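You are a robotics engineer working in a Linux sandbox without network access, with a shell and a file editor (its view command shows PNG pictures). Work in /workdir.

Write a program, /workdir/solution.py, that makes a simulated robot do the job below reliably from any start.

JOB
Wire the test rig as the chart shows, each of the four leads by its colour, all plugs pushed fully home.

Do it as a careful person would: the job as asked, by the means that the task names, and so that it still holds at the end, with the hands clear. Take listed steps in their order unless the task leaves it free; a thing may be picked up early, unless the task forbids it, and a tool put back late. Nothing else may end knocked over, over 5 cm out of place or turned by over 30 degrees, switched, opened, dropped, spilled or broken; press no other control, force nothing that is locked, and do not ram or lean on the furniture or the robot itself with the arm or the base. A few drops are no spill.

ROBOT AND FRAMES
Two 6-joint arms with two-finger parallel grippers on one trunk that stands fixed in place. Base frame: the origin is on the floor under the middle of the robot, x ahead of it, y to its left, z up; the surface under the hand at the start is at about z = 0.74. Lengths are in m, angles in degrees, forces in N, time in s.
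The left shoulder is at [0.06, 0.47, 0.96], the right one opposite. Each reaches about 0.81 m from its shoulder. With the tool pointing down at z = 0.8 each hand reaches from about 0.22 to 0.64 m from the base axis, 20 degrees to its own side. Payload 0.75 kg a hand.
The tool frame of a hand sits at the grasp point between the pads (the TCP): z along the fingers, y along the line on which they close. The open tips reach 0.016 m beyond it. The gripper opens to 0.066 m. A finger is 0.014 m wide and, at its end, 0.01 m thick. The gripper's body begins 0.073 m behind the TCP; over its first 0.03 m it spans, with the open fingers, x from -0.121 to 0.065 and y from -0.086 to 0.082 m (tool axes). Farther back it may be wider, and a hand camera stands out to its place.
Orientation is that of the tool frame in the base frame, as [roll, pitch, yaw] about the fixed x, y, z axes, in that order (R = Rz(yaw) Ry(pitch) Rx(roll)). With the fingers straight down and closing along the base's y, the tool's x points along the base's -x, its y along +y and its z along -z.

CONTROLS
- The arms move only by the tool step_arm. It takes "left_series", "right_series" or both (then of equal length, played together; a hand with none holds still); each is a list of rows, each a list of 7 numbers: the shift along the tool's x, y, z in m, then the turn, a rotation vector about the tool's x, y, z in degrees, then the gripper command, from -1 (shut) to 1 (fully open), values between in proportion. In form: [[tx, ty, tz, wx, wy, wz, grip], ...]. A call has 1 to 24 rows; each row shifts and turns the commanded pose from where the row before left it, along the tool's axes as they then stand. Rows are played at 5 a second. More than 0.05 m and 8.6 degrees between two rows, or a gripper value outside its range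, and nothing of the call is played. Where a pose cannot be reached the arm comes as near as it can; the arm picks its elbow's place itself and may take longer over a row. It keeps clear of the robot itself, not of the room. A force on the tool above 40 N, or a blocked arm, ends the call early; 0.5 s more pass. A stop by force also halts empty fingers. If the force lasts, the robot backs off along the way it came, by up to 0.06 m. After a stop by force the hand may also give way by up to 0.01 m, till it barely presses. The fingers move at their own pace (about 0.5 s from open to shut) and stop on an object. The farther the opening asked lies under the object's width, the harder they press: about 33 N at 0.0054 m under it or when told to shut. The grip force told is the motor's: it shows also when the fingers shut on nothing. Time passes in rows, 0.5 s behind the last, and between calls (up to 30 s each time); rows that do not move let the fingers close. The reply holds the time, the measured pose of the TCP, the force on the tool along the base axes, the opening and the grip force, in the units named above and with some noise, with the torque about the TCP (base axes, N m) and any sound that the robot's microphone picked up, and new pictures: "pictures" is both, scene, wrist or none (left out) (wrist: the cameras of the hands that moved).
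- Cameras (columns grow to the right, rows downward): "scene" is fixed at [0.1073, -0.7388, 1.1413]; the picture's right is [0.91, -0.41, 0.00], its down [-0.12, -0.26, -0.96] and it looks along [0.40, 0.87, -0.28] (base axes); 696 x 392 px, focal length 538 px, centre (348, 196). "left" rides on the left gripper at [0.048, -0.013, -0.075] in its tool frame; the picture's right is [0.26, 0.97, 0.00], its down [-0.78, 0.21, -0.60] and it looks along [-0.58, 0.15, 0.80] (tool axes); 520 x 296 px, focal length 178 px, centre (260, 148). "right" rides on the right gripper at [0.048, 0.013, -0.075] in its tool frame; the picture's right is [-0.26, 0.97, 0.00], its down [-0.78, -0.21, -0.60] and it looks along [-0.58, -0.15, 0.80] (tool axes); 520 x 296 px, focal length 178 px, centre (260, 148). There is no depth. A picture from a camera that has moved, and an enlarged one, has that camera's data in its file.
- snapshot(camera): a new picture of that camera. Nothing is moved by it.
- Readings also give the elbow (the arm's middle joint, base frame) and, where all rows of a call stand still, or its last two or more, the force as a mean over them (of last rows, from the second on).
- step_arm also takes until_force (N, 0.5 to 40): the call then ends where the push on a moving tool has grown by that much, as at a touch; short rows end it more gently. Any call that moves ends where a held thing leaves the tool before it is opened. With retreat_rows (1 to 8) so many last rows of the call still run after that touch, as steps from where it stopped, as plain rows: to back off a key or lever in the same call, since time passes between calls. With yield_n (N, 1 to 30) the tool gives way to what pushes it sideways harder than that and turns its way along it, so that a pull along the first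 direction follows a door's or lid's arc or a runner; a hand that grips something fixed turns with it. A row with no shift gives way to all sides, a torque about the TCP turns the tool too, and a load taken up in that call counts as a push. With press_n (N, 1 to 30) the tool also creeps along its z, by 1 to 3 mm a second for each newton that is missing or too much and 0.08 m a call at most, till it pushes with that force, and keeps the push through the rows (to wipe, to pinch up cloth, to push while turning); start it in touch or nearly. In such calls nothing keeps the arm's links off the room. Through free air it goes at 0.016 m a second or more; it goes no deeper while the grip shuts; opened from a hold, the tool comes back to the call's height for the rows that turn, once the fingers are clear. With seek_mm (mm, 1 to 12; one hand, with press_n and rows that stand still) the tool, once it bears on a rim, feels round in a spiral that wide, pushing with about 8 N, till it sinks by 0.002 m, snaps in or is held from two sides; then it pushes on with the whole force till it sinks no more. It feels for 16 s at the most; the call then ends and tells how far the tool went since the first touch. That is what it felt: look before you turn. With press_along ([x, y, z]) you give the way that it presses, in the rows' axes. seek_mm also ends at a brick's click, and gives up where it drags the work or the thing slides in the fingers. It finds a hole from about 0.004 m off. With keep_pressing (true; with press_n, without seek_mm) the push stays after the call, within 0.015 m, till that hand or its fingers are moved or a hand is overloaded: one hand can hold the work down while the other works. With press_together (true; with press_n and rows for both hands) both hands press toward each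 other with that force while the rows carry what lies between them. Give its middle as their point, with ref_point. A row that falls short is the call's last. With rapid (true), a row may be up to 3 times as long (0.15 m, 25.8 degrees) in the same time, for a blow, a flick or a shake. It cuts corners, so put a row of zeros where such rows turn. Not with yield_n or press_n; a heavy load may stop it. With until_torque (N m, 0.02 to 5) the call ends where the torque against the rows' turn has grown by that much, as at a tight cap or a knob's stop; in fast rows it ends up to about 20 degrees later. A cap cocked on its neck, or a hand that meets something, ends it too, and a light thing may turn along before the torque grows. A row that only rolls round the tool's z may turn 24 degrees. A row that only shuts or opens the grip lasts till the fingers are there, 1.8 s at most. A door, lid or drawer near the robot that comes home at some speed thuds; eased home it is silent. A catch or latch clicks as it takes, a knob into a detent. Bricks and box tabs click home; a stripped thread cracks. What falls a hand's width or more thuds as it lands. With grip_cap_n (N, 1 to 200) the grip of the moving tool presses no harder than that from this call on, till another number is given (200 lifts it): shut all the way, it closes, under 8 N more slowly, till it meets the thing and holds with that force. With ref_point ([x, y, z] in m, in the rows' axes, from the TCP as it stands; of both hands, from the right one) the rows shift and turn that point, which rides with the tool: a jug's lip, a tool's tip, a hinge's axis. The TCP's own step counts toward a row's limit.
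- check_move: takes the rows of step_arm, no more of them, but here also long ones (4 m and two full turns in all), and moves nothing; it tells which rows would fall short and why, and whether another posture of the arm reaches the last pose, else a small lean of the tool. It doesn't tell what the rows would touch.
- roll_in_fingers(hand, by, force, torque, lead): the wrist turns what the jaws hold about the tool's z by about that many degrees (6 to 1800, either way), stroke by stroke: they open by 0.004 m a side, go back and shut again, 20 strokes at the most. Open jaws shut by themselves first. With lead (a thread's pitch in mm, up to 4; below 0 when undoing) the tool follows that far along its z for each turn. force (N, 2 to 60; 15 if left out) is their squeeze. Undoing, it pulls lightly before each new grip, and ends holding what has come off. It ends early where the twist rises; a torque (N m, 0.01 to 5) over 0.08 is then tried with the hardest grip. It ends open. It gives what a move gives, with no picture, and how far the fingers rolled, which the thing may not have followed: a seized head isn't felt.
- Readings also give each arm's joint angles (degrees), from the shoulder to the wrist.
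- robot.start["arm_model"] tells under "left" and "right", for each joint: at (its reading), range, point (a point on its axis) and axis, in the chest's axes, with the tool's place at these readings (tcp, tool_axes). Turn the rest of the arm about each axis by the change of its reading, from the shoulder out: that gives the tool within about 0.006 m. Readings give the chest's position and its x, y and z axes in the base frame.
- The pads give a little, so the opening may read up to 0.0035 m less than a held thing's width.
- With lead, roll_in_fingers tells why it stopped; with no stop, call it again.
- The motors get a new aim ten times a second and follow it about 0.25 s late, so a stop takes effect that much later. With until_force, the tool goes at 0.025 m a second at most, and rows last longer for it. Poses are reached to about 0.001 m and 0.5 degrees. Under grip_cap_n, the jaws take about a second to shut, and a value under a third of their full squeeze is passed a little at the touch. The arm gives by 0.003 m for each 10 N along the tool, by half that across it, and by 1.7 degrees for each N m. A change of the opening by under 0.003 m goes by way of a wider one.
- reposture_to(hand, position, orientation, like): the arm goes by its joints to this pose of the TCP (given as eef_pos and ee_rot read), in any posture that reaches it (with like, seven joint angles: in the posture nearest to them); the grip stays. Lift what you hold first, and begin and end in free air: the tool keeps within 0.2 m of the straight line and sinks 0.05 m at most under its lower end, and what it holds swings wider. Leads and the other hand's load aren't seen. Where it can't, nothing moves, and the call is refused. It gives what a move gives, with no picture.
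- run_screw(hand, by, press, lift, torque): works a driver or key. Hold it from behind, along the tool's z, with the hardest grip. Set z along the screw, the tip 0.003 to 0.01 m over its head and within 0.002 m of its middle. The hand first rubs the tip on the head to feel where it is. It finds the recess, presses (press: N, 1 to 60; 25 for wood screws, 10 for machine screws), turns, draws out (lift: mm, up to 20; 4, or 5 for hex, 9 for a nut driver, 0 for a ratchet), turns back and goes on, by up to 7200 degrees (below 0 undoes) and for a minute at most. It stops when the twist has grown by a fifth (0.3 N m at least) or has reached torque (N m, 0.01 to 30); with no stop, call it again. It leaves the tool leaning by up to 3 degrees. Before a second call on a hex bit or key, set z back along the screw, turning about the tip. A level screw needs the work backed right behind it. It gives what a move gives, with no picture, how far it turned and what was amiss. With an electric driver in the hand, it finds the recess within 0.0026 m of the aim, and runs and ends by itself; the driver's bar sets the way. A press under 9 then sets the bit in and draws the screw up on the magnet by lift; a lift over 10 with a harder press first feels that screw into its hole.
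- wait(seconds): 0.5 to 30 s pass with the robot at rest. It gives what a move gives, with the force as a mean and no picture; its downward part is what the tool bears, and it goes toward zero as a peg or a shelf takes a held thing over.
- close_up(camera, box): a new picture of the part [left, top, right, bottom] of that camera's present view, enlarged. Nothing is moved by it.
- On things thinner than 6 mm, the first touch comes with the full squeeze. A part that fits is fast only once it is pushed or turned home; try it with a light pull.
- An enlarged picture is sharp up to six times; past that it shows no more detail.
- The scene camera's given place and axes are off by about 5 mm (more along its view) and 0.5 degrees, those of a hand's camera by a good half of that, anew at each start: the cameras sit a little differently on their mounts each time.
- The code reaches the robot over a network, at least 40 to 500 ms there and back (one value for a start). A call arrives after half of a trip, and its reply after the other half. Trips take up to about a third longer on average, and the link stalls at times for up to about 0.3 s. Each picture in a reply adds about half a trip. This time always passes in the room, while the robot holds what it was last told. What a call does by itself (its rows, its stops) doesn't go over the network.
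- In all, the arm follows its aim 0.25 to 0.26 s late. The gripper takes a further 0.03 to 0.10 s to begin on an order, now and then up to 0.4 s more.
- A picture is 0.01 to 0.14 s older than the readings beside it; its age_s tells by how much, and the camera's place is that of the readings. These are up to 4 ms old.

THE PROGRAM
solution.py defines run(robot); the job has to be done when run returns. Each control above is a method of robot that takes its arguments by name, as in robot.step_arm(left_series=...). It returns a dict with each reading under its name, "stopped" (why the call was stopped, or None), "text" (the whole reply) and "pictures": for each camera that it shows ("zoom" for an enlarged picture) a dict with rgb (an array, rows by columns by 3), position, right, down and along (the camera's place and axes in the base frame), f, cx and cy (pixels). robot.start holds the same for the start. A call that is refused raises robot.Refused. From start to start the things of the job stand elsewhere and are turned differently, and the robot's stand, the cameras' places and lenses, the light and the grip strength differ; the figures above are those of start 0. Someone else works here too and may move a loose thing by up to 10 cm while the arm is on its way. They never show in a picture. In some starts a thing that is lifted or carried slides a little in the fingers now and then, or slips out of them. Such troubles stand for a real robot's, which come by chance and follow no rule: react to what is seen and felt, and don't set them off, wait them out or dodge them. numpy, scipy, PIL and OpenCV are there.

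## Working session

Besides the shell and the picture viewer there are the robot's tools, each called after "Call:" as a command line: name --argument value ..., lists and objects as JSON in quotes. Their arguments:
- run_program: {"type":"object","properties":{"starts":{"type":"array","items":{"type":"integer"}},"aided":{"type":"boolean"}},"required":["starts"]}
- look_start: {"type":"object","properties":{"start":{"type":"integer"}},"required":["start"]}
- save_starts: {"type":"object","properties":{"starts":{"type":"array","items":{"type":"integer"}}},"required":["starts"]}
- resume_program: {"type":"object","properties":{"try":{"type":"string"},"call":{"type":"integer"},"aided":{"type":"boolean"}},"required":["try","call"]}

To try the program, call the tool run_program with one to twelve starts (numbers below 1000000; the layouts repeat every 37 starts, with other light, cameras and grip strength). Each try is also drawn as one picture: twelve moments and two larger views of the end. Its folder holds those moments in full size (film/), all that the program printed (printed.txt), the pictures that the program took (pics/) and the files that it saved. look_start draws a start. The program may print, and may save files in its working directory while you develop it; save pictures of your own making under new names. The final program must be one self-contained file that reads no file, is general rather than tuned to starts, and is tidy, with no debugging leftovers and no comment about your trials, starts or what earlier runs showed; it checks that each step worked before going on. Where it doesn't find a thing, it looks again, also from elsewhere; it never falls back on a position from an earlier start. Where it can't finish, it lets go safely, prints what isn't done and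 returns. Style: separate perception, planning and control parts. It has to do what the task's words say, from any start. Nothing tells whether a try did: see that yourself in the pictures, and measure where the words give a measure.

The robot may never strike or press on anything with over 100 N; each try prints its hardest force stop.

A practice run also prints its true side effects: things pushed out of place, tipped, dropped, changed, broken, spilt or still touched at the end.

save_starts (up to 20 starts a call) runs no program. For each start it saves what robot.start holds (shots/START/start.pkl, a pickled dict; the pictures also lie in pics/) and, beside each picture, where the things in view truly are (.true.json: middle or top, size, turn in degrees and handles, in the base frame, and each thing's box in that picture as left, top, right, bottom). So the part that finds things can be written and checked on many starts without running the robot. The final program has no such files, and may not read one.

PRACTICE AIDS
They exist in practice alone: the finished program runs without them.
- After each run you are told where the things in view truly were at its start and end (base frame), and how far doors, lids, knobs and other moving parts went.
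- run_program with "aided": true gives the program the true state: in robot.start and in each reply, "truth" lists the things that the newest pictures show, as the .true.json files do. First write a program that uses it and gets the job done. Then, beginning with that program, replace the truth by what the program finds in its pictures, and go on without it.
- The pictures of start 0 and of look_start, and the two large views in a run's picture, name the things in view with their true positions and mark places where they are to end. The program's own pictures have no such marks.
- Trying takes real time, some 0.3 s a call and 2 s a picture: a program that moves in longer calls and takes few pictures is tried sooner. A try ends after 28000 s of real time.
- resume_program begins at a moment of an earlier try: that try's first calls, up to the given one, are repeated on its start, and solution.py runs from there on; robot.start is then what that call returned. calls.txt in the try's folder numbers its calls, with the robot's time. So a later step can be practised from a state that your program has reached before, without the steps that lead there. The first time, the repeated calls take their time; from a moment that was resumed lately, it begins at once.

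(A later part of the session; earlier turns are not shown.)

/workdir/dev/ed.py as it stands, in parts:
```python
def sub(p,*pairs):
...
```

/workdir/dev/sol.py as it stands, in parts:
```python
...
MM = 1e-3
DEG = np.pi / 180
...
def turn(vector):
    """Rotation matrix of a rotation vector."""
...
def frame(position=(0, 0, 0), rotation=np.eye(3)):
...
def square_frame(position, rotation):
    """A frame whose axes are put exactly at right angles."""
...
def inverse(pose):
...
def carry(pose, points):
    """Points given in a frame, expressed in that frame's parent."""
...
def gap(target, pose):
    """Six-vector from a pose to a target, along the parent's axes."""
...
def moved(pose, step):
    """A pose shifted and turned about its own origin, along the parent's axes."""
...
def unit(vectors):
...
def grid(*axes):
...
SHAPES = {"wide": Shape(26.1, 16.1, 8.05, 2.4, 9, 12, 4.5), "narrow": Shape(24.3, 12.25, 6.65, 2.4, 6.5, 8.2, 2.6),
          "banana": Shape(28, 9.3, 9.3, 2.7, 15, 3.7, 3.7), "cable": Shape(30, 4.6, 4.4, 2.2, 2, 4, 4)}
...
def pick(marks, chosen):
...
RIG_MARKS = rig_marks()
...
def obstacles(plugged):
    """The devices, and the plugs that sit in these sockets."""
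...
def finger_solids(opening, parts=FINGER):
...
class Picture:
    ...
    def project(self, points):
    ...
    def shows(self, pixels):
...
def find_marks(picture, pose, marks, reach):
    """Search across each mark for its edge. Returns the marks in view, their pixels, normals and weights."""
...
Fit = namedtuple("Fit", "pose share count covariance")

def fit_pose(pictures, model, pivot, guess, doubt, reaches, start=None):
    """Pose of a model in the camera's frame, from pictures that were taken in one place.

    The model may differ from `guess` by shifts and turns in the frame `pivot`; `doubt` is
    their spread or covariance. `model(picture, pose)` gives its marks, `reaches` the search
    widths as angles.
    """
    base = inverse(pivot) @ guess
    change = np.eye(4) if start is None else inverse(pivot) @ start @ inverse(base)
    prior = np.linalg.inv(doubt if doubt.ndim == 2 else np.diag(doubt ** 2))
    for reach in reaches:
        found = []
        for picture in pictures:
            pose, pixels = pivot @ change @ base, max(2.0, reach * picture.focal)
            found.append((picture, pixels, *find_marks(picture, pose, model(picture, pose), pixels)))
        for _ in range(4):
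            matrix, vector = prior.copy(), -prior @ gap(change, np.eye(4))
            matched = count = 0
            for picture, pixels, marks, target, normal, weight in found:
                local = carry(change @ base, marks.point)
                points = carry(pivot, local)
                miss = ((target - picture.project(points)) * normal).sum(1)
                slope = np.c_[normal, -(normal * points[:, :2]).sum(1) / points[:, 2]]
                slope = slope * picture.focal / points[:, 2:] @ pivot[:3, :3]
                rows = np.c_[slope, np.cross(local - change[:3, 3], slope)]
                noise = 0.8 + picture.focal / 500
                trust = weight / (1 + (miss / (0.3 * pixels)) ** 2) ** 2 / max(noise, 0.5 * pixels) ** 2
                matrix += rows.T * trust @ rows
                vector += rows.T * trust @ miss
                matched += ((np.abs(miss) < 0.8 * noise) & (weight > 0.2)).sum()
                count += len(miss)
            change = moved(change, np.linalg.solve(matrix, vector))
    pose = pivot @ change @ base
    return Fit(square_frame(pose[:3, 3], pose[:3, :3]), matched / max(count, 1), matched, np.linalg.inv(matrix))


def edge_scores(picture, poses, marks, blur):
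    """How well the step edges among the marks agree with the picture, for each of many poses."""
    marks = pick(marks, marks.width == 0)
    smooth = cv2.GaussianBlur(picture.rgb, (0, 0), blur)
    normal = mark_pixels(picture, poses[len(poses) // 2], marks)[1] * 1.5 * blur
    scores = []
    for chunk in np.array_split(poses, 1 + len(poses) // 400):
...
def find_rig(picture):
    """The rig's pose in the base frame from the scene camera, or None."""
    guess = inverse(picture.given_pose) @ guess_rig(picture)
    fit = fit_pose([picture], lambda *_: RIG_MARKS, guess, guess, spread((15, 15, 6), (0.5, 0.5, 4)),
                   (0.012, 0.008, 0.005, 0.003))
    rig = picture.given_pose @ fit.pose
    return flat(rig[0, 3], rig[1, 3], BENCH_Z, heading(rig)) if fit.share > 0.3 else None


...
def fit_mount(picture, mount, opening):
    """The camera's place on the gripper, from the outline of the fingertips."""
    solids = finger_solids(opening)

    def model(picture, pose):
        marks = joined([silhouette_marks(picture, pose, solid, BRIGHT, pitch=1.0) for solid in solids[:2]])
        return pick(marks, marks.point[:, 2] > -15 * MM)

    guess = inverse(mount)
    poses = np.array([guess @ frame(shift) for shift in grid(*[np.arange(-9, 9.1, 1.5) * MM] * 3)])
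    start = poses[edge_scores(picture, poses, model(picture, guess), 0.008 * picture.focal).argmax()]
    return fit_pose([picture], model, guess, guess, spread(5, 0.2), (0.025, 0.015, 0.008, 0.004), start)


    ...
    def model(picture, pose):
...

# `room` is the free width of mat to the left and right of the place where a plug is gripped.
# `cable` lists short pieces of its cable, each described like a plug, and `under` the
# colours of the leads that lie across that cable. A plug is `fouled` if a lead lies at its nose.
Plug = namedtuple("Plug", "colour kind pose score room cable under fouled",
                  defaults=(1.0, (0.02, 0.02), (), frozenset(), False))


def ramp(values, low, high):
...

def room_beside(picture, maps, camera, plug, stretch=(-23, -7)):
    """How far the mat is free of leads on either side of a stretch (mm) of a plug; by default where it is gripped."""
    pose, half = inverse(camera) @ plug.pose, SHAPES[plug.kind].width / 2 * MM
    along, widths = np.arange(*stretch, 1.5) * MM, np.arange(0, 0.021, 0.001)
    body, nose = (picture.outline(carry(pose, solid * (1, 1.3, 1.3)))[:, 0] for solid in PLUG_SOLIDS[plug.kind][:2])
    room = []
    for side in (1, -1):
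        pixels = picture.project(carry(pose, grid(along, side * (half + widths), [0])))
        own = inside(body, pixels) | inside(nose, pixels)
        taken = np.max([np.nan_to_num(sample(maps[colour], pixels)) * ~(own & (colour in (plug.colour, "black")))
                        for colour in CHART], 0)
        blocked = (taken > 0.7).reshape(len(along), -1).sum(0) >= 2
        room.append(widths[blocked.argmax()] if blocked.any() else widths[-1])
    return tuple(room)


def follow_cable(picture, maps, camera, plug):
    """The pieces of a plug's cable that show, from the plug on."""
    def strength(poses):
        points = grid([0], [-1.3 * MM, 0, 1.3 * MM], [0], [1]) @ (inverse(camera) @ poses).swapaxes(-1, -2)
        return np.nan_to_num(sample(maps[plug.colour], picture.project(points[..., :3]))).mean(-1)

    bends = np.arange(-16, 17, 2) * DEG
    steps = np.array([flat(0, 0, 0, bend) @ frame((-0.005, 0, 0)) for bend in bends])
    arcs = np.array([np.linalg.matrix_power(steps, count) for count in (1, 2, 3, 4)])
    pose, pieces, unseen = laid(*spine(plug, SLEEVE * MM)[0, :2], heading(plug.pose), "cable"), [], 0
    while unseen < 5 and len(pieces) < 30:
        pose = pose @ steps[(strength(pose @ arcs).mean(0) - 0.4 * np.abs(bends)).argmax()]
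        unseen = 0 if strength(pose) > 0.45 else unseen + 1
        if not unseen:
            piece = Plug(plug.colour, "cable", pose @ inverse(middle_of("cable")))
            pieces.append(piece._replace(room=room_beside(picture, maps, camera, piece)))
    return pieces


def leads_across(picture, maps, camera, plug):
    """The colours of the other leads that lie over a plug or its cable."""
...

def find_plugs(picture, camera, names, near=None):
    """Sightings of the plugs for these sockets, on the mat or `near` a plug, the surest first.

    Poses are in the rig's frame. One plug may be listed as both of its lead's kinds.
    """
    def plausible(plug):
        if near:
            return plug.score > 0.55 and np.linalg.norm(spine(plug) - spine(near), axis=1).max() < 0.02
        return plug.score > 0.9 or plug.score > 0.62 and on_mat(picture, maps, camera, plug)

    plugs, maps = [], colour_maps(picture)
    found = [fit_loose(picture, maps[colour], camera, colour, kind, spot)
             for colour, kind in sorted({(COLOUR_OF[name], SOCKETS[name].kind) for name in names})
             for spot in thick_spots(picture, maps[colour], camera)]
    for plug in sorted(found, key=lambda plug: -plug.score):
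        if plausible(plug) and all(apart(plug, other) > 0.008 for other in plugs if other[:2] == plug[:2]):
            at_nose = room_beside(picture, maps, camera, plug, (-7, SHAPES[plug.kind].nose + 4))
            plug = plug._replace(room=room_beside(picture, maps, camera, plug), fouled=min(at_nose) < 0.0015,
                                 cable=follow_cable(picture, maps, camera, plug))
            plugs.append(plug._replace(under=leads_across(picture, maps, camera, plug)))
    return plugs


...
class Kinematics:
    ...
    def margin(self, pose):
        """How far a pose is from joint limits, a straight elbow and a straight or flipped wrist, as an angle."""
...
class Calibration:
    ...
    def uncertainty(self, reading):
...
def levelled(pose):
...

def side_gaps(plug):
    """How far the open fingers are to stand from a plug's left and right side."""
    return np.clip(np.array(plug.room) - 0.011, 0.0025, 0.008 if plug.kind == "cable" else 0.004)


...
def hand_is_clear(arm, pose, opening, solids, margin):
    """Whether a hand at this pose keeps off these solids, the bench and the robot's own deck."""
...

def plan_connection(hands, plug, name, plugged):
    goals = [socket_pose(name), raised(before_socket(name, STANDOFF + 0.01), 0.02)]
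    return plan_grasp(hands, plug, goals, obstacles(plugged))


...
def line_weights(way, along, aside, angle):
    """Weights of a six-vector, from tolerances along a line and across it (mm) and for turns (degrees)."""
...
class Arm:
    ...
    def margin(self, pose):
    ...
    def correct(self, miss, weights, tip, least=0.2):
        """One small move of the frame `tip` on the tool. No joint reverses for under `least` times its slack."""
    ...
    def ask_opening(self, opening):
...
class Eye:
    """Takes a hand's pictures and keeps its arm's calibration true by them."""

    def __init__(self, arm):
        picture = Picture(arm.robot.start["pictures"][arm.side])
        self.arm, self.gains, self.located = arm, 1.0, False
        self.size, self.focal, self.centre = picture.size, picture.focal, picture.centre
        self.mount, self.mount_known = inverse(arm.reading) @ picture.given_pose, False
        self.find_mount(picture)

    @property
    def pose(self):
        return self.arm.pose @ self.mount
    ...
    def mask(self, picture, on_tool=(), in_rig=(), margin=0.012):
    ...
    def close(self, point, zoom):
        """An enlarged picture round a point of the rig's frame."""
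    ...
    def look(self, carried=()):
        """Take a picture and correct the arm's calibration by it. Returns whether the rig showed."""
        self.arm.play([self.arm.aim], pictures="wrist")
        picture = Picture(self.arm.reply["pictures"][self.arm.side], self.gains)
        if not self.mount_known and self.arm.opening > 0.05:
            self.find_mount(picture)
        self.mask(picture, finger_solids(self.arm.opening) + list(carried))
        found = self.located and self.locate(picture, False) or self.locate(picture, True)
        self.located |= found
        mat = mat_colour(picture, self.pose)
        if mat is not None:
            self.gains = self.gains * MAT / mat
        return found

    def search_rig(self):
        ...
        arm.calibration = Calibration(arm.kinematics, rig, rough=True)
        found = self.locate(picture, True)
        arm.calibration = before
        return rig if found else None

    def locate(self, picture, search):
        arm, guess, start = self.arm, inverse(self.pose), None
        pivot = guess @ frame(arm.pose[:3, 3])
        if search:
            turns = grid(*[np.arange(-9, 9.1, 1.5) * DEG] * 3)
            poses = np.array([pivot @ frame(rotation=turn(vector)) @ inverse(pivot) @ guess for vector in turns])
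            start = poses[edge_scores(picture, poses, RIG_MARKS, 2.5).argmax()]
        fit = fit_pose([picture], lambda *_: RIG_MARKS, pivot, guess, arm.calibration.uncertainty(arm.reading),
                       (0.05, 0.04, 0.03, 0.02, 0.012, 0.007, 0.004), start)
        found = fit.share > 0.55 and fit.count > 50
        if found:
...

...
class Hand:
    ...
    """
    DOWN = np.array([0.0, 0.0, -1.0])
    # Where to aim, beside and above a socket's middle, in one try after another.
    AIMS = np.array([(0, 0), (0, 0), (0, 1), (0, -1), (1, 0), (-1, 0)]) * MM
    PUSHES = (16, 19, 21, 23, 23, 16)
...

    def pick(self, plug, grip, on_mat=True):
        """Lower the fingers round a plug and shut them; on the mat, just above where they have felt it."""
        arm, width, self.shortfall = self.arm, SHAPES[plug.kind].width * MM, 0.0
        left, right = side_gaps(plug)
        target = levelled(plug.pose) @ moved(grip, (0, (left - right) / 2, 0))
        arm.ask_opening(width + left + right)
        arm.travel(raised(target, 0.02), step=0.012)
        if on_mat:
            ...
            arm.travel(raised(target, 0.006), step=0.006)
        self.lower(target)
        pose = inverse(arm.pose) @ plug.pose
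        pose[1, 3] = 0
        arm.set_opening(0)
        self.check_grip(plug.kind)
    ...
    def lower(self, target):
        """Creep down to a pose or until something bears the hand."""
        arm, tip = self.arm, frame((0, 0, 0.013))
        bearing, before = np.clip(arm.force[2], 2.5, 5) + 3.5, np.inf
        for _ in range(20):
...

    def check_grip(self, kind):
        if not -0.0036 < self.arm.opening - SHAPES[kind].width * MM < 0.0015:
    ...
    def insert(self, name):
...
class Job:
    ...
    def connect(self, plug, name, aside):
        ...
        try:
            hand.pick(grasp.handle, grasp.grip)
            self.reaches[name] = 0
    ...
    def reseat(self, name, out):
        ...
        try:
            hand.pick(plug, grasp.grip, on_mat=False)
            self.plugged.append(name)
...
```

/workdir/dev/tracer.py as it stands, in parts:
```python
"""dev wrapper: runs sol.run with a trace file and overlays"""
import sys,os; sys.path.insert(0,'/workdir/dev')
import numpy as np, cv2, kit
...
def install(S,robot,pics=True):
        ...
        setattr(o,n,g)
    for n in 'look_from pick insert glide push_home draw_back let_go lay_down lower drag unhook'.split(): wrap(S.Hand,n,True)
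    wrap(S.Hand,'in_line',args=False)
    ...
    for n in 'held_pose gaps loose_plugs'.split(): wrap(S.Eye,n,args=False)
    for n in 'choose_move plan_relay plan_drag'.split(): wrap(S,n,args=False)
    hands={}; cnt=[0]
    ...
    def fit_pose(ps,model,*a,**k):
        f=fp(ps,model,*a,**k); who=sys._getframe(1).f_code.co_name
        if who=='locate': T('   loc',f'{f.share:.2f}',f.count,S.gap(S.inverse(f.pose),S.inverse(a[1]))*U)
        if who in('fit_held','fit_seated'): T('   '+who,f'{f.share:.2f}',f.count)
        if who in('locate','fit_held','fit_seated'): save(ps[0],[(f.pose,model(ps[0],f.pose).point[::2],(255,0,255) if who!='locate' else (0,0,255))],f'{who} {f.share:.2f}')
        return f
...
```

```bash
cd /workdir/dev; cat ed.py; cat > /tmp/e.py <<'E'
import sys; sys.path.insert(0,'/workdir/dev')
from ed import sub
sub('c_fit.py',
('''def fit_pose(pictures, model, pivot, guess, doubt, reaches, start=None):
    """Pose of a model in the camera's frame, from pictures that were taken in one place.
''','''def fit_pose(picture, model, pivot, guess, doubt, reaches, start=None):
    """Pose of a model in the camera's frame.
'''),
('''    for reach in reaches:
        found = []
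        for picture in pictures:
            pose, pixels = pivot @ change @ base, max(2.0, reach * picture.focal)
            found.append((picture, pixels, *find_marks(picture, pose, model(picture, pose), pixels)))
        for _ in range(4):
            matrix, vector = prior.copy(), -prior @ gap(change, np.eye(4))
            matched = count = 0
            for picture, pixels, marks, target, normal, weight in found:
                local = carry(change @ base, marks.point)
                points = carry(pivot, local)
                miss = ((target - picture.project(points)) * normal).sum(1)
                slope = np.c_[normal, -(normal * points[:, :2]).sum(1) / points[:, 2]]
                slope = slope * picture.focal / points[:, 2:] @ pivot[:3, :3]
                rows = np.c_[slope, np.cross(local - change[:3, 3], slope)]
                noise = 0.8 + picture.focal / 500
                trust = weight / (1 + (miss / (0.3 * pixels)) ** 2) ** 2 / max(noise, 0.5 * pixels) ** 2
                matrix += rows.T * trust @ rows
                vector += rows.T * trust @ miss
                matched += ((np.abs(miss) < 0.8 * noise) & (weight > 0.2)).sum()
                count += len(miss)
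            change = moved(change, np.linalg.solve(matrix, vector))
    pose = pivot @ change @ base
    return Fit(square_frame(pose[:3, 3], pose[:3, :3]), matched / max(count, 1), matched, np.linalg.inv(matrix))
''','''    noise = 0.8 + picture.focal / 500
    for reach in reaches:
        pose, pixels = pivot @ change @ base, max(2.0, reach * picture.focal)
        marks, target, normal, weight = find_marks(picture, pose, model(picture, pose), pixels)
        for _ in range(4):
            local = carry(change @ base, marks.point)
            points = carry(pivot, local)
            miss = ((target - picture.project(points)) * normal).sum(1)
            slope = np.c_[normal, -(normal * points[:, :2]).sum(1) / points[:, 2]]
            slope = slope * picture.focal / points[:, 2:] @ pivot[:3, :3]
            rows = np.c_[slope, np.cross(local - change[:3, 3], slope)]
            trust = weight / (1 + (miss / (0.3 * pixels)) ** 2) ** 2 / max(noise, 0.5 * pixels) ** 2
            matrix = prior + rows.T * trust @ rows
            change = moved(change, np.linalg.solve(matrix, rows.T * trust @ miss - prior @ gap(change, np.eye(4))))
    pose, matched = pivot @ change @ base, ((np.abs(miss) < 0.8 * noise) & (weight > 0.2)).sum()
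    return Fit(square_frame(pose[:3, 3], pose[:3, :3]), matched / max(len(miss), 1), matched, np.linalg.inv(matrix))
'''),
('fit = fit_pose([picture], lambda','fit = fit_pose(picture, lambda'))
sub('n_eye.py',
('''        self.mask(picture, finger_solids(self.arm.opening) + list(carried))
        found = self.located and self.locate(picture, False) or self.locate(picture, True)
''','''        on_tool = finger_solids(self.arm.opening) + list(carried)
        found = self.located and self.locate(picture, on_tool, False) or self.locate(picture, on_tool, True)
'''),
('found = self.locate(picture, True)\n        arm.cal','found = self.locate(picture, finger_solids(arm.opening), True)\n        arm.cal'),
('''    def locate(self, picture, search):
        arm, guess, start = self.arm, inverse(self.pose), None
        pivot = guess @ frame(arm.pose[:3, 3])
        if search:
            turns = grid(*[np.arange(-9, 9.1, 1.5) * DEG] * 3)
            poses = np.array([pivot @ frame(rotation=turn(vector)) @ inverse(pivot) @ guess for vector in turns])
            start = poses[edge_scores(picture, poses, RIG_MARKS, 2.5).argmax()]
        fit = fit_pose([picture], lambda *_: RIG_MARKS, pivot, guess, arm.calibration.uncertainty(arm.reading),
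                       (0.05, 0.04, 0.03, 0.02, 0.012, 0.007, 0.004), start)
        found''','''    def locate(self, picture, on_tool, search):
        """Fit the rig to a picture, or to an enlarged one if that is too soft, and take in what that tells."""
        def fit_rig(picture, reaches, start):
            return fit_pose(picture, lambda *_: RIG_MARKS, pivot, guess, doubt, reaches, start)

        arm, guess, start = self.arm, inverse(self.pose), None
        pivot, doubt = guess @ frame(arm.pose[:3, 3]), arm.calibration.uncertainty(arm.reading)
        self.mask(picture, on_tool)
        if search:
            turns = grid(*[np.arange(-9, 9.1, 1.5) * DEG] * 3)
            poses = np.array([pivot @ frame(rotation=turn(vector)) @ inverse(pivot) @ guess for vector in turns])
            start = poses[edge_scores(picture, poses, RIG_MARKS, 2.5).argmax()]
        fit = fit_rig(picture, self.REACHES, start)
        if 0.35 < fit.share < 0.8 and fit.count > 30:
            shown = picture.shows(picture.project(carry(fit.pose, RIG_MARKS.point)))
            enlarged = self.close(np.median(RIG_MARKS.point[shown], 0), 2)
            self.mask(enlarged, on_tool)
            fit = max(fit, fit_rig(enlarged, self.REACHES[2:], fit.pose), key=lambda fit: fit.count)
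        found'''),
('''    """Takes a hand's pictures and keeps its arm's calibration true by them."""
''','''    """Takes a hand's pictures and keeps its arm's calibration true by them."""

    REACHES = (0.05, 0.04, 0.03, 0.02, 0.012, 0.007, 0.004)
'''))
sub('e_plugs.py',
('''# `room` is the free width of mat to the left and right of the place where a plug is gripped.
# `cable` lists''','''# `room` is the free width of mat to the left and right of the place where a plug is gripped,
# and `room_ahead` pairs distances ahead of that place with the room there.
# `cable` lists'''),
('''"colour kind pose score room cable under fouled",
                  defaults=(1.0, (0.02, 0.02), (), frozenset(), False))''','''"colour kind pose score room room_ahead cable under fouled",
                  defaults=(1.0, (0.02, 0.02), (), (), frozenset(), False))'''),
('fit_pose([picture], model','fit_pose(picture, model'),
('''            at_nose = room_beside(picture, maps, camera, plug, (-7, SHAPES[plug.kind].nose + 4))
            plug = plug._replace(room=room_beside(picture, maps, camera, plug), fouled=min(at_nose) < 0.0015,
                                 cable=follow_cable(picture, maps, camera, plug))
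            plugs.append(plug._replace(under=leads_across(picture, maps, camera, plug)))
''','''            plugs.append(with_surroundings(picture, maps, camera, plug))
'''),
('''def find_plugs(''','''def with_surroundings(picture, maps, camera, plug):
    def room(*stretch):
        return room_beside(picture, maps, camera, plug, stretch)

    plug = plug._replace(room=room(*GRIPPED), room_ahead=[(k * MM, room(*(GRIPPED + k))) for k in range(6, 37, 6)],
                         cable=follow_cable(picture, maps, camera, plug),
                         fouled=min(room(GRIPPED[1], SHAPES[plug.kind].nose + 4)) < 0.0015)
    return plug._replace(under=leads_across(picture, maps, camera, plug))


def find_plugs('''),
('''def room_beside(picture, maps, camera, plug, stretch=(-23, -7)):
    """How far the mat is free of leads on either side of a stretch (mm) of a plug; by default where it is gripped."""''',
'''def room_beside(picture, maps, camera, plug, stretch):
    """How far the mat is free of leads on either side of a stretch (mm) of a plug's axis."""'''),
('room=room_beside(picture, maps, camera, piece))','room=room_beside(picture, maps, camera, piece, GRIPPED))'),
('''frozenset(), False))
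''','''frozenset(), False))
GRIPPED = np.array([-23, -7])
'''))
import re
p='/workdir/dev/src/d_silhouette.py'; s=open(p).read().replace('fit_pose([picture],','fit_pose(picture,'); open(p,'w').write(s)
sub('l_plan.py',
('''def side_gaps(plug):''','''def side_gaps(plug):'''),
('''def plan_connection(''','''def plan_entry(arm, plug, grip, solids):
    """How far ahead of the grip the fingers come down to find room, and the room that they find there."""
    def allowed(ahead):
        pose = levelled(plug.pose) @ moved(grip, (ahead, 0, 0))
        return arm.margin(pose) > 0 and hand_is_clear(arm, pose, SHAPES[plug.kind].width * MM + 0.008, solids, 0.003)

    entries = [(0.0, plug.room)] + [(ahead, room) for ahead, room in plug.room_ahead if allowed(ahead)]
    return max(entries, key=lambda entry: min(*entry[1], 0.013) - 0.12 * entry[0])


def plan_connection('''))
sub('o_hand.py',
('''    def pick(self, plug, grip, on_mat=True):
        """Lower the fingers round a plug and shut them; on the mat, just above where they have felt it."""
        arm, width, self.shortfall = self.arm, SHAPES[plug.kind].width * MM, 0.0
        left, right = side_gaps(plug)
        target = levelled(plug.pose) @ moved(grip, (0, (left - right) / 2, 0))
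        arm.ask_opening(width + left + right)
''','''    def pick(self, plug, grip, solids, on_mat=True):
        """Lower the fingers round a plug and shut them; on the mat, just above where they have felt it.

        If other leads lie close by, the fingers come down farther ahead and slide back along the plug.
        """
        arm, width, self.shortfall = self.arm, SHAPES[plug.kind].width * MM, 0.0
        ahead, room = plan_entry(arm, plug, grip, solids)
        left, right = side_gaps(plug._replace(room=room))
        target = levelled(plug.pose) @ moved(grip, (ahead, (left - right) / 2, 0))
        arm.ask_opening(width + left + right)
'''),
('''        self.lower(target)
        pose = inverse''','''        self.lower(target)
        if ahead:
            self.slide(target, -ahead * levelled(plug.pose)[:3, 0])
        pose = inverse'''),
('''        arm, tip = self.arm, frame((0, 0, 0.013))
''','''        arm, tip = self.arm, self.FINGERTIPS
'''),
('''    DOWN = np.array([0.0, 0.0, -1.0])
''','''    DOWN = np.array([0.0, 0.0, -1.0])
    FINGERTIPS = frame((0, 0, 0.013))
'''),
('''    def check_grip(''','''    def slide(self, start, way):
        """Creep over the mat along `way`, nudging aside the leads that the fingers meet."""
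        arm, target, along = self.arm, moved(start, way), unit(way)
        for _ in range(15):
            miss = arm.miss(target, self.FINGERTIPS)
            left = miss[:3] @ along
            if left < 0.0008:
                return
            step = 0.8 * miss
            step[:3] += along * (min(left, 0.004) - 0.8 * left)
            arm.correct(step, line_weights(along, 1.5, 0.6, 1.2), self.FINGERTIPS)

    def check_grip('''))
sub('z_job.py',
('hand.pick(grasp.handle, grasp.grip)','hand.pick(grasp.handle, grasp.grip, obstacles(self.plugged))'),
('hand.pick(plug, grasp.grip, on_mat=False)','hand.pick(plug, grasp.grip, obstacles(self.plugged), on_mat=False)'))
p='/workdir/dev/tracer.py'; s=open(p).read()
s=s.replace("who=='locate'","who=='fit_rig'").replace("who in('locate',","who in('fit_rig',").replace("who!='locate'","who!='fit_rig'").replace('ps[0]','ps').replace("lower drag unhook","lower drag unhook slide").replace("plan_relay plan_drag","plan_relay plan_drag plan_entry").replace("f'{f.share:.2f}',f.count,S.gap","f'{f.share:.2f}',f.count,f'f{ps.focal:.0f}',S.gap")
open(p,'w').write(s)
E
python /tmp/e.py; python mk.py; grep -n 'fit_pose(\[' sol.py; python -c "import sol"
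```

```text
def sub(p,*pairs):
    p='/workdir/dev/src/'+p; s=open(p).read()
    for a,b in pairs:
        assert s.count(a)==1,(p,a,s.count(a)); s=s.replace(a,b)
    open(p,'w').write(s)
```

Call:
run_program --starts '[52,72,89,126,76,138,109,86,98,83]'

```text
start 52: the program ran to its end; ended at 594 s after 497 calls; force stops 0; side effects: none; picture: runs/030_start52/film.png
truly, at the start (base frame, m): red test lead middle [0.37, 0.258, 0.743]; red banana plug middle [0.479, 0.226, 0.745], turned -122.0 degrees; red banana plug middle [0.445, 0.172, 0.745], turned -122.0 degrees; black test lead middle [0.318, 0.022, 0.743]; black banana plug middle [0.432, 0.029, 0.745], turned -103.0 degrees; black banana plug middle [0.418, -0.034, 0.745], turned -103.0 degrees; white test lead middle [0.274, -0.147, 0.743]; white wide plug middle [0.365, -0.086, 0.744], turned -73.0 degrees; white narrow plug middle [0.387, -0.146, 0.743], turned -74.0 degrees; orange test lead middle [0.268, -0.184, 0.743]; orange wide plug middle [0.386, -0.209, 0.744], turned -115.0 degrees; orange narrow plug middle [0.337, -0.256, 0.743], turned -110.0 degrees; black contact bar middle [0.435, 0.39, 0.751], turned -90.0 degrees; green charger board middle [0.435, 0.46, 0.755], turned -90.0 degrees
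truly, at the end (base frame, m): red test lead middle [0.389, 0.113, 0.762]; red banana plug middle [0.494, 0.175, 0.78], turned -90.0 degrees; red banana plug middle [0.494, 0.054, 0.78], turned -90.0 degrees; black test lead middle [0.389, 0.074, 0.761]; black banana plug middle [0.494, 0.135, 0.78], turned -90.0 degrees; black banana plug middle [0.494, 0.014, 0.78], turned -90.0 degrees; white test lead middle [0.389, -0.072, 0.761]; white wide plug middle [0.492, -0.03, 0.78], turned -90.0 degrees; white narrow plug middle [0.492, -0.116, 0.78], turned -90.0 degrees; orange test lead middle [0.39, -0.211, 0.761]; orange wide plug middle [0.493, -0.156, 0.78], turned -90.0 degrees; orange narrow plug middle [0.492, -0.265, 0.78], turned -90.0 degrees; small mid-frame middle [0.421, -0.486, 0.754], turned -90.0 degrees; pocketed screen frame middle [0.421, -0.578, 0.754], turned -90.0 degrees; yellow-banded battery middle [0.567, -0.486, 0.753], turned -90.0 degrees; blue back cover middle [0.571, -0.578, 0.755], turned -90.0 degrees
METER IN: the plug does not show in the fingers
METER IN: the right arm was stopped: stopped in row 10 (right hand): the held thing left the tool; the commanded pose is now the measured one
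All eight plugs are home.

start 72: the program ran to its end; ended at 599 s after 487 calls; force stops 0; side effects: none; picture: runs/030_start72/film.png
truly, at the start (base frame, m): red test lead middle [0.277, 0.291, 0.743]; red banana plug middle [0.383, 0.25, 0.745], turned -127.0 degrees; red banana plug middle [0.345, 0.199, 0.745], turned -127.0 degrees; black test lead middle [0.347, 0.18, 0.744]; black banana plug middle [0.453, 0.216, 0.745], turned -87.0 degrees; black banana plug middle [0.456, 0.152, 0.745], turned -87.0 degrees; white test lead middle [0.26, 0.047, 0.742]; white wide plug middle [0.36, 0.094, 0.744], turned -82.0 degrees; white narrow plug middle [0.369, 0.03, 0.743], turned -82.0 degrees; orange test lead middle [0.3, -0.165, 0.742]; orange wide plug middle [0.407, -0.136, 0.744], turned -91.0 degrees; orange narrow plug middle [0.406, -0.2, 0.743], turned -91.0 degrees; black contact bar middle [0.435, 0.49, 0.751], turned -90.0 degrees; small mid-frame middle [0.421, -0.386, 0.754], turned -90.0 degrees; yellow torch module middle [0.5, 0.49, 0.751], turned -90.0 degrees
truly, at the end (base frame, m): red test lead middle [0.389, 0.216, 0.761]; red banana plug middle [0.494, 0.275, 0.78], turned -90.0 degrees; red banana plug middle [0.494, 0.154, 0.78], turned -90.0 degrees; black test lead middle [0.389, 0.174, 0.762]; black banana plug middle [0.494, 0.235, 0.78], turned -90.0 degrees; black banana plug middle [0.494, 0.114, 0.78], turned -90.0 degrees; white test lead middle [0.389, 0.026, 0.762]; white wide plug middle [0.493, 0.07, 0.78], turned -90.0 degrees; white narrow plug middle [0.492, -0.015, 0.78], turned -90.0 degrees; orange test lead middle [0.39, -0.11, 0.762]; orange wide plug middle [0.493, -0.055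, 0.78], turned -90.0 degrees; orange narrow plug middle [0.492, -0.165, 0.78], turned -90.0 degrees; small mid-frame middle [0.421, -0.386, 0.754], turned -90.0 degrees; pocketed screen frame middle [0.421, -0.478, 0.754], turned -90.0 degrees; yellow-banded battery middle [0.567, -0.386, 0.753], turned -90.0 degrees; blue back cover middle [0.571, -0.478, 0.755], turned -90.0 degrees
BOOT JIG -: no hand reaches the plug
All eight plugs are home.

start 89: the program ran to its end; ended at 750 s after 662 calls; force stops 0; side effects: none; picture: runs/030_start89/film.png
truly, at the start (base frame, m): red test lead middle [0.37, 0.258, 0.743]; red banana plug middle [0.479, 0.226, 0.745], turned -122.0 degrees; red banana plug middle [0.445, 0.172, 0.745], turned -122.0 degrees; black test lead middle [0.318, 0.022, 0.743]; black banana plug middle [0.432, 0.029, 0.745], turned -103.0 degrees; black banana plug middle [0.418, -0.033, 0.745], turned -103.0 degrees; white test lead middle [0.274, -0.147, 0.743]; white wide plug middle [0.365, -0.086, 0.744], turned -73.0 degrees; white narrow plug middle [0.387, -0.146, 0.743], turned -74.0 degrees; orange test lead middle [0.268, -0.184, 0.743]; orange wide plug middle [0.386, -0.208, 0.744], turned -115.0 degrees; orange narrow plug middle [0.337, -0.256, 0.743], turned -110.0 degrees; small mid-frame middle [0.421, -0.486, 0.754], turned -90.0 degrees; black contact bar middle [0.435, 0.39, 0.751], turned -90.0 degrees
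truly, at the end (base frame, m): red test lead middle [0.389, 0.114, 0.763]; red banana plug middle [0.494, 0.175, 0.78], turned -90.0 degrees; red banana plug middle [0.494, 0.054, 0.78], turned -90.0 degrees; black test lead middle [0.389, 0.075, 0.761]; black banana plug middle [0.494, 0.135, 0.78], turned -90.0 degrees; black banana plug middle [0.494, 0.014, 0.78], turned -90.0 degrees; white test lead middle [0.389, -0.081, 0.764]; white wide plug middle [0.493, -0.029, 0.78], turned -90.0 degrees; white narrow plug middle [0.492, -0.116, 0.78], turned -89.0 degrees; orange test lead middle [0.394, -0.185, 0.763]; orange wide plug middle [0.486, -0.13, 0.754], turned -108.0 degrees; orange narrow plug middle [0.492, -0.265, 0.78], turned -90.0 degrees; small mid-frame middle [0.421, -0.486, 0.754], turned -90.0 degrees; pocketed screen frame middle [0.421, -0.578, 0.754], turned -90.0 degrees; yellow-banded battery middle [0.567, -0.486, 0.753], turned -90.0 degrees; blue back cover middle [0.571, -0.578, 0.755], turned -90.0 degrees
Not done: METER OUT

start 126: the program ran to its end; ended at 758 s after 643 calls; force stops 1, the hardest at 40 N; side effects: none; picture: runs/030_start126/film.png
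truly, at the start (base frame, m): red test lead middle [0.37, 0.258, 0.743]; red banana plug middle [0.479, 0.226, 0.745], turned -122.0 degrees; red banana plug middle [0.445, 0.172, 0.745], turned -122.0 degrees; black test lead middle [0.318, 0.022, 0.743]; black banana plug middle [0.432, 0.029, 0.745], turned -103.0 degrees; black banana plug middle [0.418, -0.034, 0.745], turned -103.0 degrees; white test lead middle [0.274, -0.147, 0.743]; white wide plug middle [0.365, -0.086, 0.744], turned -73.0 degrees; white narrow plug middle [0.387, -0.146, 0.743], turned -74.0 degrees; orange test lead middle [0.268, -0.184, 0.743]; orange wide plug middle [0.386, -0.209, 0.744], turned -115.0 degrees; orange narrow plug middle [0.337, -0.256, 0.743], turned -110.0 degrees; black contact bar middle [0.435, 0.39, 0.751], turned -90.0 degrees; yellow torch module middle [0.5, 0.39, 0.751], turned -90.0 degrees; small mid-frame middle [0.421, -0.486, 0.754], turned -90.0 degrees; green charger board middle [0.435, 0.46, 0.755], turned -90.0 degrees
truly, at the end (base frame, m): red test lead middle [0.389, 0.113, 0.762]; red banana plug middle [0.494, 0.175, 0.78], turned -90.0 degrees; red banana plug middle [0.494, 0.054, 0.78], turned -90.0 degrees; black test lead middle [0.389, 0.074, 0.761]; black banana plug middle [0.494, 0.135, 0.78], turned -90.0 degrees; black banana plug middle [0.494, 0.014, 0.78], turned -90.0 degrees; white test lead middle [0.392, -0.074, 0.756]; white wide plug middle [0.492, -0.03, 0.78], turned -90.0 degrees; white narrow plug middle [0.492, -0.116, 0.779], turned -90.0 degrees; orange test lead middle [0.39, -0.219, 0.761]; orange wide plug middle [0.493, -0.156, 0.78], turned -90.0 degrees; orange narrow plug middle [0.492, -0.265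, 0.78], turned -90.0 degrees; small mid-frame middle [0.421, -0.486, 0.754], turned -90.0 degrees; green charger board middle [0.435, 0.46, 0.755], turned -90.0 degrees; black contact bar middle [0.435, 0.39, 0.751], turned -90.0 degrees; white lower shell middle [0.315, 0.575, 0.747], turned -90.0 degrees
METER IN: the plug does not show in the fingers
METER IN: the right arm was stopped: stopped in row 10 (right hand): the force on the tool passed its limit at 40 N (the readings are from after the stop); the commanded pose is now the measured one
METER OUT: the plug is not in the fingers
All eight plugs are home.

start 76: the program ran to its end; ended at 613 s after 463 calls; force stops 0; side effects: none; picture: runs/030_start76/film.png
truly, at the start (base frame, m): red test lead middle [0.287, 0.12, 0.743]; red banana plug middle [0.383, 0.176, 0.745], turned -77.0 degrees; red banana plug middle [0.405, 0.112, 0.745], turned -83.0 degrees; black test lead middle [0.303, 0.143, 0.746]; black banana plug middle [0.398, 0.151, 0.745], turned 106.0 degrees; black banana plug middle [0.405, 0.091, 0.746], turned 59.0 degrees; white test lead middle [0.306, 0.024, 0.742]; white wide plug middle [0.414, 0.009, 0.744], turned -111.0 degrees; white narrow plug middle [0.389, -0.049, 0.743], turned -114.0 degrees; orange test lead middle [0.278, -0.2, 0.742]; orange wide plug middle [0.344, -0.11, 0.744], turned -53.0 degrees; orange narrow plug middle [0.382, -0.162, 0.743], turned -53.0 degrees; small mid-frame middle [0.421, -0.386, 0.754], turned -90.0 degrees; wiring chart middle [0.754, -0.006, 0.873], turned -90.0 degrees
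truly, at the end (base frame, m): red test lead middle [0.389, 0.216, 0.761]; red banana plug middle [0.494, 0.275, 0.78], turned -90.0 degrees; red banana plug middle [0.494, 0.154, 0.78], turned -90.0 degrees; black test lead middle [0.401, 0.174, 0.767]; black banana plug middle [0.494, 0.235, 0.78], turned 90.0 degrees; black banana plug middle [0.495, 0.114, 0.78], turned 90.0 degrees; white test lead middle [0.389, 0.029, 0.761]; white wide plug middle [0.493, 0.07, 0.78], turned -90.0 degrees; white narrow plug middle [0.492, -0.016, 0.779], turned -90.0 degrees; orange test lead middle [0.39, -0.111, 0.762]; orange wide plug middle [0.492, -0.056, 0.78], turned -90.0 degrees; orange narrow plug middle [0.492, -0.165, 0.78], turned -90.0 degrees; small mid-frame middle [0.421, -0.386, 0.754], turned -90.0 degrees; pocketed screen frame middle [0.421, -0.478, 0.754], turned -90.0 degrees; yellow-banded battery middle [0.567, -0.386, 0.753], turned -90.0 degrees; blue back cover middle [0.571, -0.478, 0.755], turned -90.0 degrees
All eight plugs are home.

start 138: the program ran to its end; ended at 483 s after 402 calls; force stops 1, the hardest at 40 N; side effects: none; picture: runs/030_start138/film.png
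truly, at the start (base frame, m): red test lead middle [0.353, 0.33, 0.743]; red banana plug middle [0.467, 0.322, 0.745], turned -110.0 degrees; red banana plug middle [0.444, 0.262, 0.745], turned -110.0 degrees; black test lead middle [0.414, 0.277, 0.743]; black banana plug middle [0.528, 0.274, 0.745], turned -108.0 degrees; black banana plug middle [0.508, 0.213, 0.745], turned -108.0 degrees; white test lead middle [0.355, 0.179, 0.742]; white wide plug middle [0.463, 0.154, 0.744], turned -120.0 degrees; white narrow plug middle [0.431, 0.099, 0.743], turned -120.0 degrees; orange test lead middle [0.377, -0.108, 0.742]; orange wide plug middle [0.479, -0.062, 0.744], turned -82.0 degrees; orange narrow plug middle [0.487, -0.126, 0.743], turned -82.0 degrees; black contact bar middle [0.485, 0.54, 0.751], turned -90.0 degrees; small mid-frame middle [0.471, -0.336, 0.754], turned -90.0 degrees; yellow torch module middle [0.55, 0.54, 0.751], turned -90.0 degrees; green charger board middle [0.485, 0.61, 0.755], turned -90.0 degrees
truly, at the end (base frame, m): red test lead middle [0.439, 0.265, 0.761]; red banana plug middle [0.544, 0.325, 0.78], turned -90.0 degrees; red banana plug middle [0.544, 0.204, 0.78], turned -90.0 degrees; black test lead middle [0.439, 0.224, 0.762]; black banana plug middle [0.544, 0.285, 0.78], turned -90.0 degrees; black banana plug middle [0.544, 0.164, 0.78], turned -90.0 degrees; white test lead middle [0.439, 0.076, 0.762]; white wide plug middle [0.543, 0.12, 0.78], turned -90.0 degrees; white narrow plug middle [0.542, 0.034, 0.78], turned -90.0 degrees; orange test lead middle [0.44, -0.061, 0.761]; orange wide plug middle [0.543, -0.006, 0.78], turned -90.0 degrees; orange narrow plug middle [0.542, -0.115, 0.78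], turned -90.0 degrees; pocketed screen frame middle [0.471, -0.428, 0.754], turned -90.0 degrees; small mid-frame middle [0.471, -0.336, 0.754], turned -90.0 degrees; black contact bar middle [0.485, 0.54, 0.751], turned -90.0 degrees; yellow torch module middle [0.55, 0.54, 0.751], turned -90.0 degrees
All eight plugs are home.

start 109: the program ran to its end; ended at 465 s after 403 calls; force stops 0; side effects: none; picture: runs/030_start109/film.png
truly, at the start (base frame, m): red test lead middle [0.277, 0.291, 0.743]; red banana plug middle [0.384, 0.25, 0.745], turned -127.0 degrees; red banana plug middle [0.345, 0.199, 0.745], turned -127.0 degrees; black test lead middle [0.347, 0.18, 0.744]; black banana plug middle [0.453, 0.216, 0.745], turned -87.0 degrees; black banana plug middle [0.456, 0.152, 0.745], turned -87.0 degrees; white test lead middle [0.26, 0.047, 0.742]; white wide plug middle [0.36, 0.094, 0.744], turned -82.0 degrees; white narrow plug middle [0.369, 0.03, 0.743], turned -82.0 degrees; orange test lead middle [0.3, -0.165, 0.742]; orange wide plug middle [0.407, -0.136, 0.744], turned -91.0 degrees; orange narrow plug middle [0.406, -0.2, 0.743], turned -91.0 degrees; small mid-frame middle [0.421, -0.386, 0.754], turned -90.0 degrees; black contact bar middle [0.435, 0.49, 0.751], turned -90.0 degrees; yellow torch module middle [0.5, 0.49, 0.751], turned -90.0 degrees; yellow-banded battery middle [0.567, -0.386, 0.753], turned -90.0 degrees
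truly, at the end (base frame, m): red test lead middle [0.389, 0.217, 0.762]; red banana plug middle [0.495, 0.275, 0.78], turned -90.0 degrees; red banana plug middle [0.494, 0.154, 0.78], turned -90.0 degrees; black test lead middle [0.389, 0.174, 0.762]; black banana plug middle [0.494, 0.235, 0.78], turned -90.0 degrees; black banana plug middle [0.494, 0.114, 0.78], turned -90.0 degrees; white test lead middle [0.389, 0.028, 0.761]; white wide plug middle [0.493, 0.07, 0.78], turned -90.0 degrees; white narrow plug middle [0.492, -0.016, 0.78], turned -90.0 degrees; orange test lead middle [0.39, -0.11, 0.762]; orange wide plug middle [0.493, -0.056, 0.78], turned -90.0 degrees; orange narrow plug middle [0.492, -0.165, 0.78], turned -90.0 degrees; small mid-frame middle [0.421, -0.386, 0.754], turned -90.0 degrees; pocketed screen frame middle [0.421, -0.478, 0.754], turned -90.0 degrees; yellow-banded battery middle [0.567, -0.386, 0.753], turned -90.0 degrees; blue back cover middle [0.571, -0.478, 0.755], turned -90.0 degrees
DC SUPPLY +: the fingers came down on something
All eight plugs are home.

start 86: the program ran to its end; ended at 497 s after 393 calls; force stops 0; side effects: none; picture: runs/030_start86/film.png
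truly, at the start (base frame, m): red test lead middle [0.343, 0.274, 0.743]; red banana plug middle [0.456, 0.254, 0.745], turned -116.0 degrees; red banana plug middle [0.427, 0.196, 0.745], turned -116.0 degrees; black test lead middle [0.307, 0.156, 0.743]; black banana plug middle [0.413, 0.112, 0.745], turned -129.0 degrees; black banana plug middle [0.372, 0.062, 0.745], turned -129.0 degrees; white test lead middle [0.346, -0.008, 0.743]; white wide plug middle [0.46, -0.003, 0.744], turned -112.0 degrees; white narrow plug middle [0.436, -0.062, 0.743], turned -112.0 degrees; orange test lead middle [0.243, -0.071, 0.742]; orange wide plug middle [0.348, -0.032, 0.744], turned -87.0 degrees; orange narrow plug middle [0.351, -0.096, 0.743], turned -87.0 degrees; small mid-frame middle [0.421, -0.386, 0.754], turned -90.0 degrees; black contact bar middle [0.435, 0.49, 0.751], turned -90.0 degrees; wiring chart middle [0.758, -0.024, 0.873], turned -90.0 degrees; yellow-banded battery middle [0.567, -0.386, 0.753], turned -90.0 degrees
truly, at the end (base frame, m): red test lead middle [0.389, 0.215, 0.761]; red banana plug middle [0.494, 0.275, 0.78], turned -90.0 degrees; red banana plug middle [0.494, 0.154, 0.78], turned -90.0 degrees; black test lead middle [0.389, 0.175, 0.762]; black banana plug middle [0.494, 0.235, 0.78], turned -90.0 degrees; black banana plug middle [0.494, 0.114, 0.78], turned -90.0 degrees; white test lead middle [0.397, -0.003, 0.764]; white wide plug middle [0.493, 0.07, 0.78], turned -90.0 degrees; white narrow plug middle [0.492, -0.016, 0.78], turned -90.0 degrees; orange test lead middle [0.39, -0.105, 0.762]; orange wide plug middle [0.493, -0.056, 0.78], turned -90.0 degrees; orange narrow plug middle [0.492, -0.165,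 0.78], turned -90.0 degrees; small mid-frame middle [0.421, -0.386, 0.754], turned -90.0 degrees; pocketed screen frame middle [0.421, -0.478, 0.754], turned -90.0 degrees; yellow-banded battery middle [0.567, -0.386, 0.753], turned -90.0 degrees; blue back cover middle [0.571, -0.478, 0.755], turned -90.0 degrees
All eight plugs are home.

start 98: the program ran to its end; ended at 741 s after 497 calls; force stops 0; side effects: none; picture: runs/030_start98/film.png
truly, at the start (base frame, m): red test lead middle [0.314, 0.138, 0.743]; red banana plug middle [0.421, 0.177, 0.745], turned -86.0 degrees; red banana plug middle [0.425, 0.113, 0.745], turned -86.0 degrees; black test lead middle [0.313, 0.108, 0.743]; black banana plug middle [0.421, 0.149, 0.745], turned -86.0 degrees; black banana plug middle [0.425, 0.085, 0.745], turned -87.0 degrees; white test lead middle [0.305, -0.004, 0.742]; white wide plug middle [0.414, 0.014, 0.744], turned -97.0 degrees; white narrow plug middle [0.406, -0.049, 0.743], turned -97.0 degrees; orange test lead middle [0.365, -0.19, 0.742]; orange wide plug middle [0.454, -0.124, 0.744], turned -70.0 degrees; orange narrow plug middle [0.476, -0.184, 0.743], turned -70.0 degrees; black contact bar middle [0.435, 0.49, 0.751], turned -90.0 degrees; yellow torch module middle [0.5, 0.49, 0.751], turned -90.0 degrees; green charger board middle [0.435, 0.56, 0.755], turned -90.0 degrees; blue charge display middle [0.5, 0.55, 0.75], turned -90.0 degrees
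truly, at the end (base frame, m): red test lead middle [0.445, 0.168, 0.775]; red banana plug middle [0.494, 0.275, 0.78], turned -90.0 degrees; red banana plug middle [0.494, 0.154, 0.78], turned -89.0 degrees; black test lead middle [0.388, 0.177, 0.761]; black banana plug middle [0.494, 0.235, 0.78], turned -90.0 degrees; black banana plug middle [0.492, 0.115, 0.78], turned -92.0 degrees; white test lead middle [0.389, 0.025, 0.76]; white wide plug middle [0.493, 0.07, 0.78], turned -90.0 degrees; white narrow plug middle [0.492, -0.016, 0.779], turned -90.0 degrees; orange test lead middle [0.39, -0.111, 0.761]; orange wide plug middle [0.492, -0.056, 0.779], turned -90.0 degrees; orange narrow plug middle [0.492, -0.165, 0.78], turned -90.0 degrees; small mid-frame middle [0.421, -0.386, 0.754], turned -90.0 degrees; pocketed screen frame middle [0.421, -0.478, 0.754], turned -90.0 degrees; yellow-banded battery middle [0.567, -0.386, 0.753], turned -90.0 degrees; blue back cover middle [0.571, -0.478, 0.755], turned -90.0 degrees
All eight plugs are home.

start 83: the program ran to its end; ended at 538 s after 429 calls; force stops 2, the hardest at 40 N; side effects: none; picture: runs/030_start83/film.png
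truly, at the start (base frame, m): red test lead middle [0.359, 0.242, 0.743]; red banana plug middle [0.438, 0.324, 0.745], turned -60.0 degrees; red banana plug middle [0.47, 0.269, 0.745], turned -60.0 degrees; black test lead middle [0.309, 0.043, 0.743]; black banana plug middle [0.392, 0.119, 0.745], turned -64.0 degrees; black banana plug middle [0.422, 0.066, 0.745], turned -66.0 degrees; white test lead middle [0.288, -0.027, 0.744]; white wide plug middle [0.4, -0.055, 0.744], turned -115.0 degrees; white narrow plug middle [0.374, -0.065, 0.743], turned -94.0 degrees; orange test lead middle [0.37, -0.169, 0.742]; orange wide plug middle [0.481, -0.178, 0.744], turned -111.0 degrees; orange narrow plug middle [0.457, -0.238, 0.743], turned -111.0 degrees; black contact bar middle [0.435, 0.49, 0.751], turned -90.0 degrees; yellow torch module middle [0.5, 0.49, 0.751], turned -90.0 degrees; green charger board middle [0.435, 0.56, 0.755], turned -90.0 degrees; blue charge display middle [0.5, 0.55, 0.75], turned -90.0 degrees
truly, at the end (base frame, m): red test lead middle [0.389, 0.214, 0.761]; red banana plug middle [0.494, 0.275, 0.78], turned -90.0 degrees; red banana plug middle [0.494, 0.154, 0.78], turned -90.0 degrees; black test lead middle [0.389, 0.176, 0.762]; black banana plug middle [0.494, 0.235, 0.78], turned -90.0 degrees; black banana plug middle [0.494, 0.114, 0.78], turned -90.0 degrees; white test lead middle [0.389, 0.027, 0.763]; white wide plug middle [0.493, 0.07, 0.78], turned -90.0 degrees; white narrow plug middle [0.492, -0.015, 0.781], turned -90.0 degrees; orange test lead middle [0.39, -0.106, 0.762]; orange wide plug middle [0.493, -0.055, 0.78], turned -90.0 degrees; orange narrow plug middle [0.492, -0.165, 0.78], turned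 -90.0 degrees; small mid-frame middle [0.421, -0.386, 0.754], turned -90.0 degrees; pocketed screen frame middle [0.421, -0.478, 0.754], turned -90.0 degrees; yellow-banded battery middle [0.567, -0.386, 0.753], turned -90.0 degrees; blue back cover middle [0.571, -0.478, 0.755], turned -90.0 degrees
All eight plugs are home.
```

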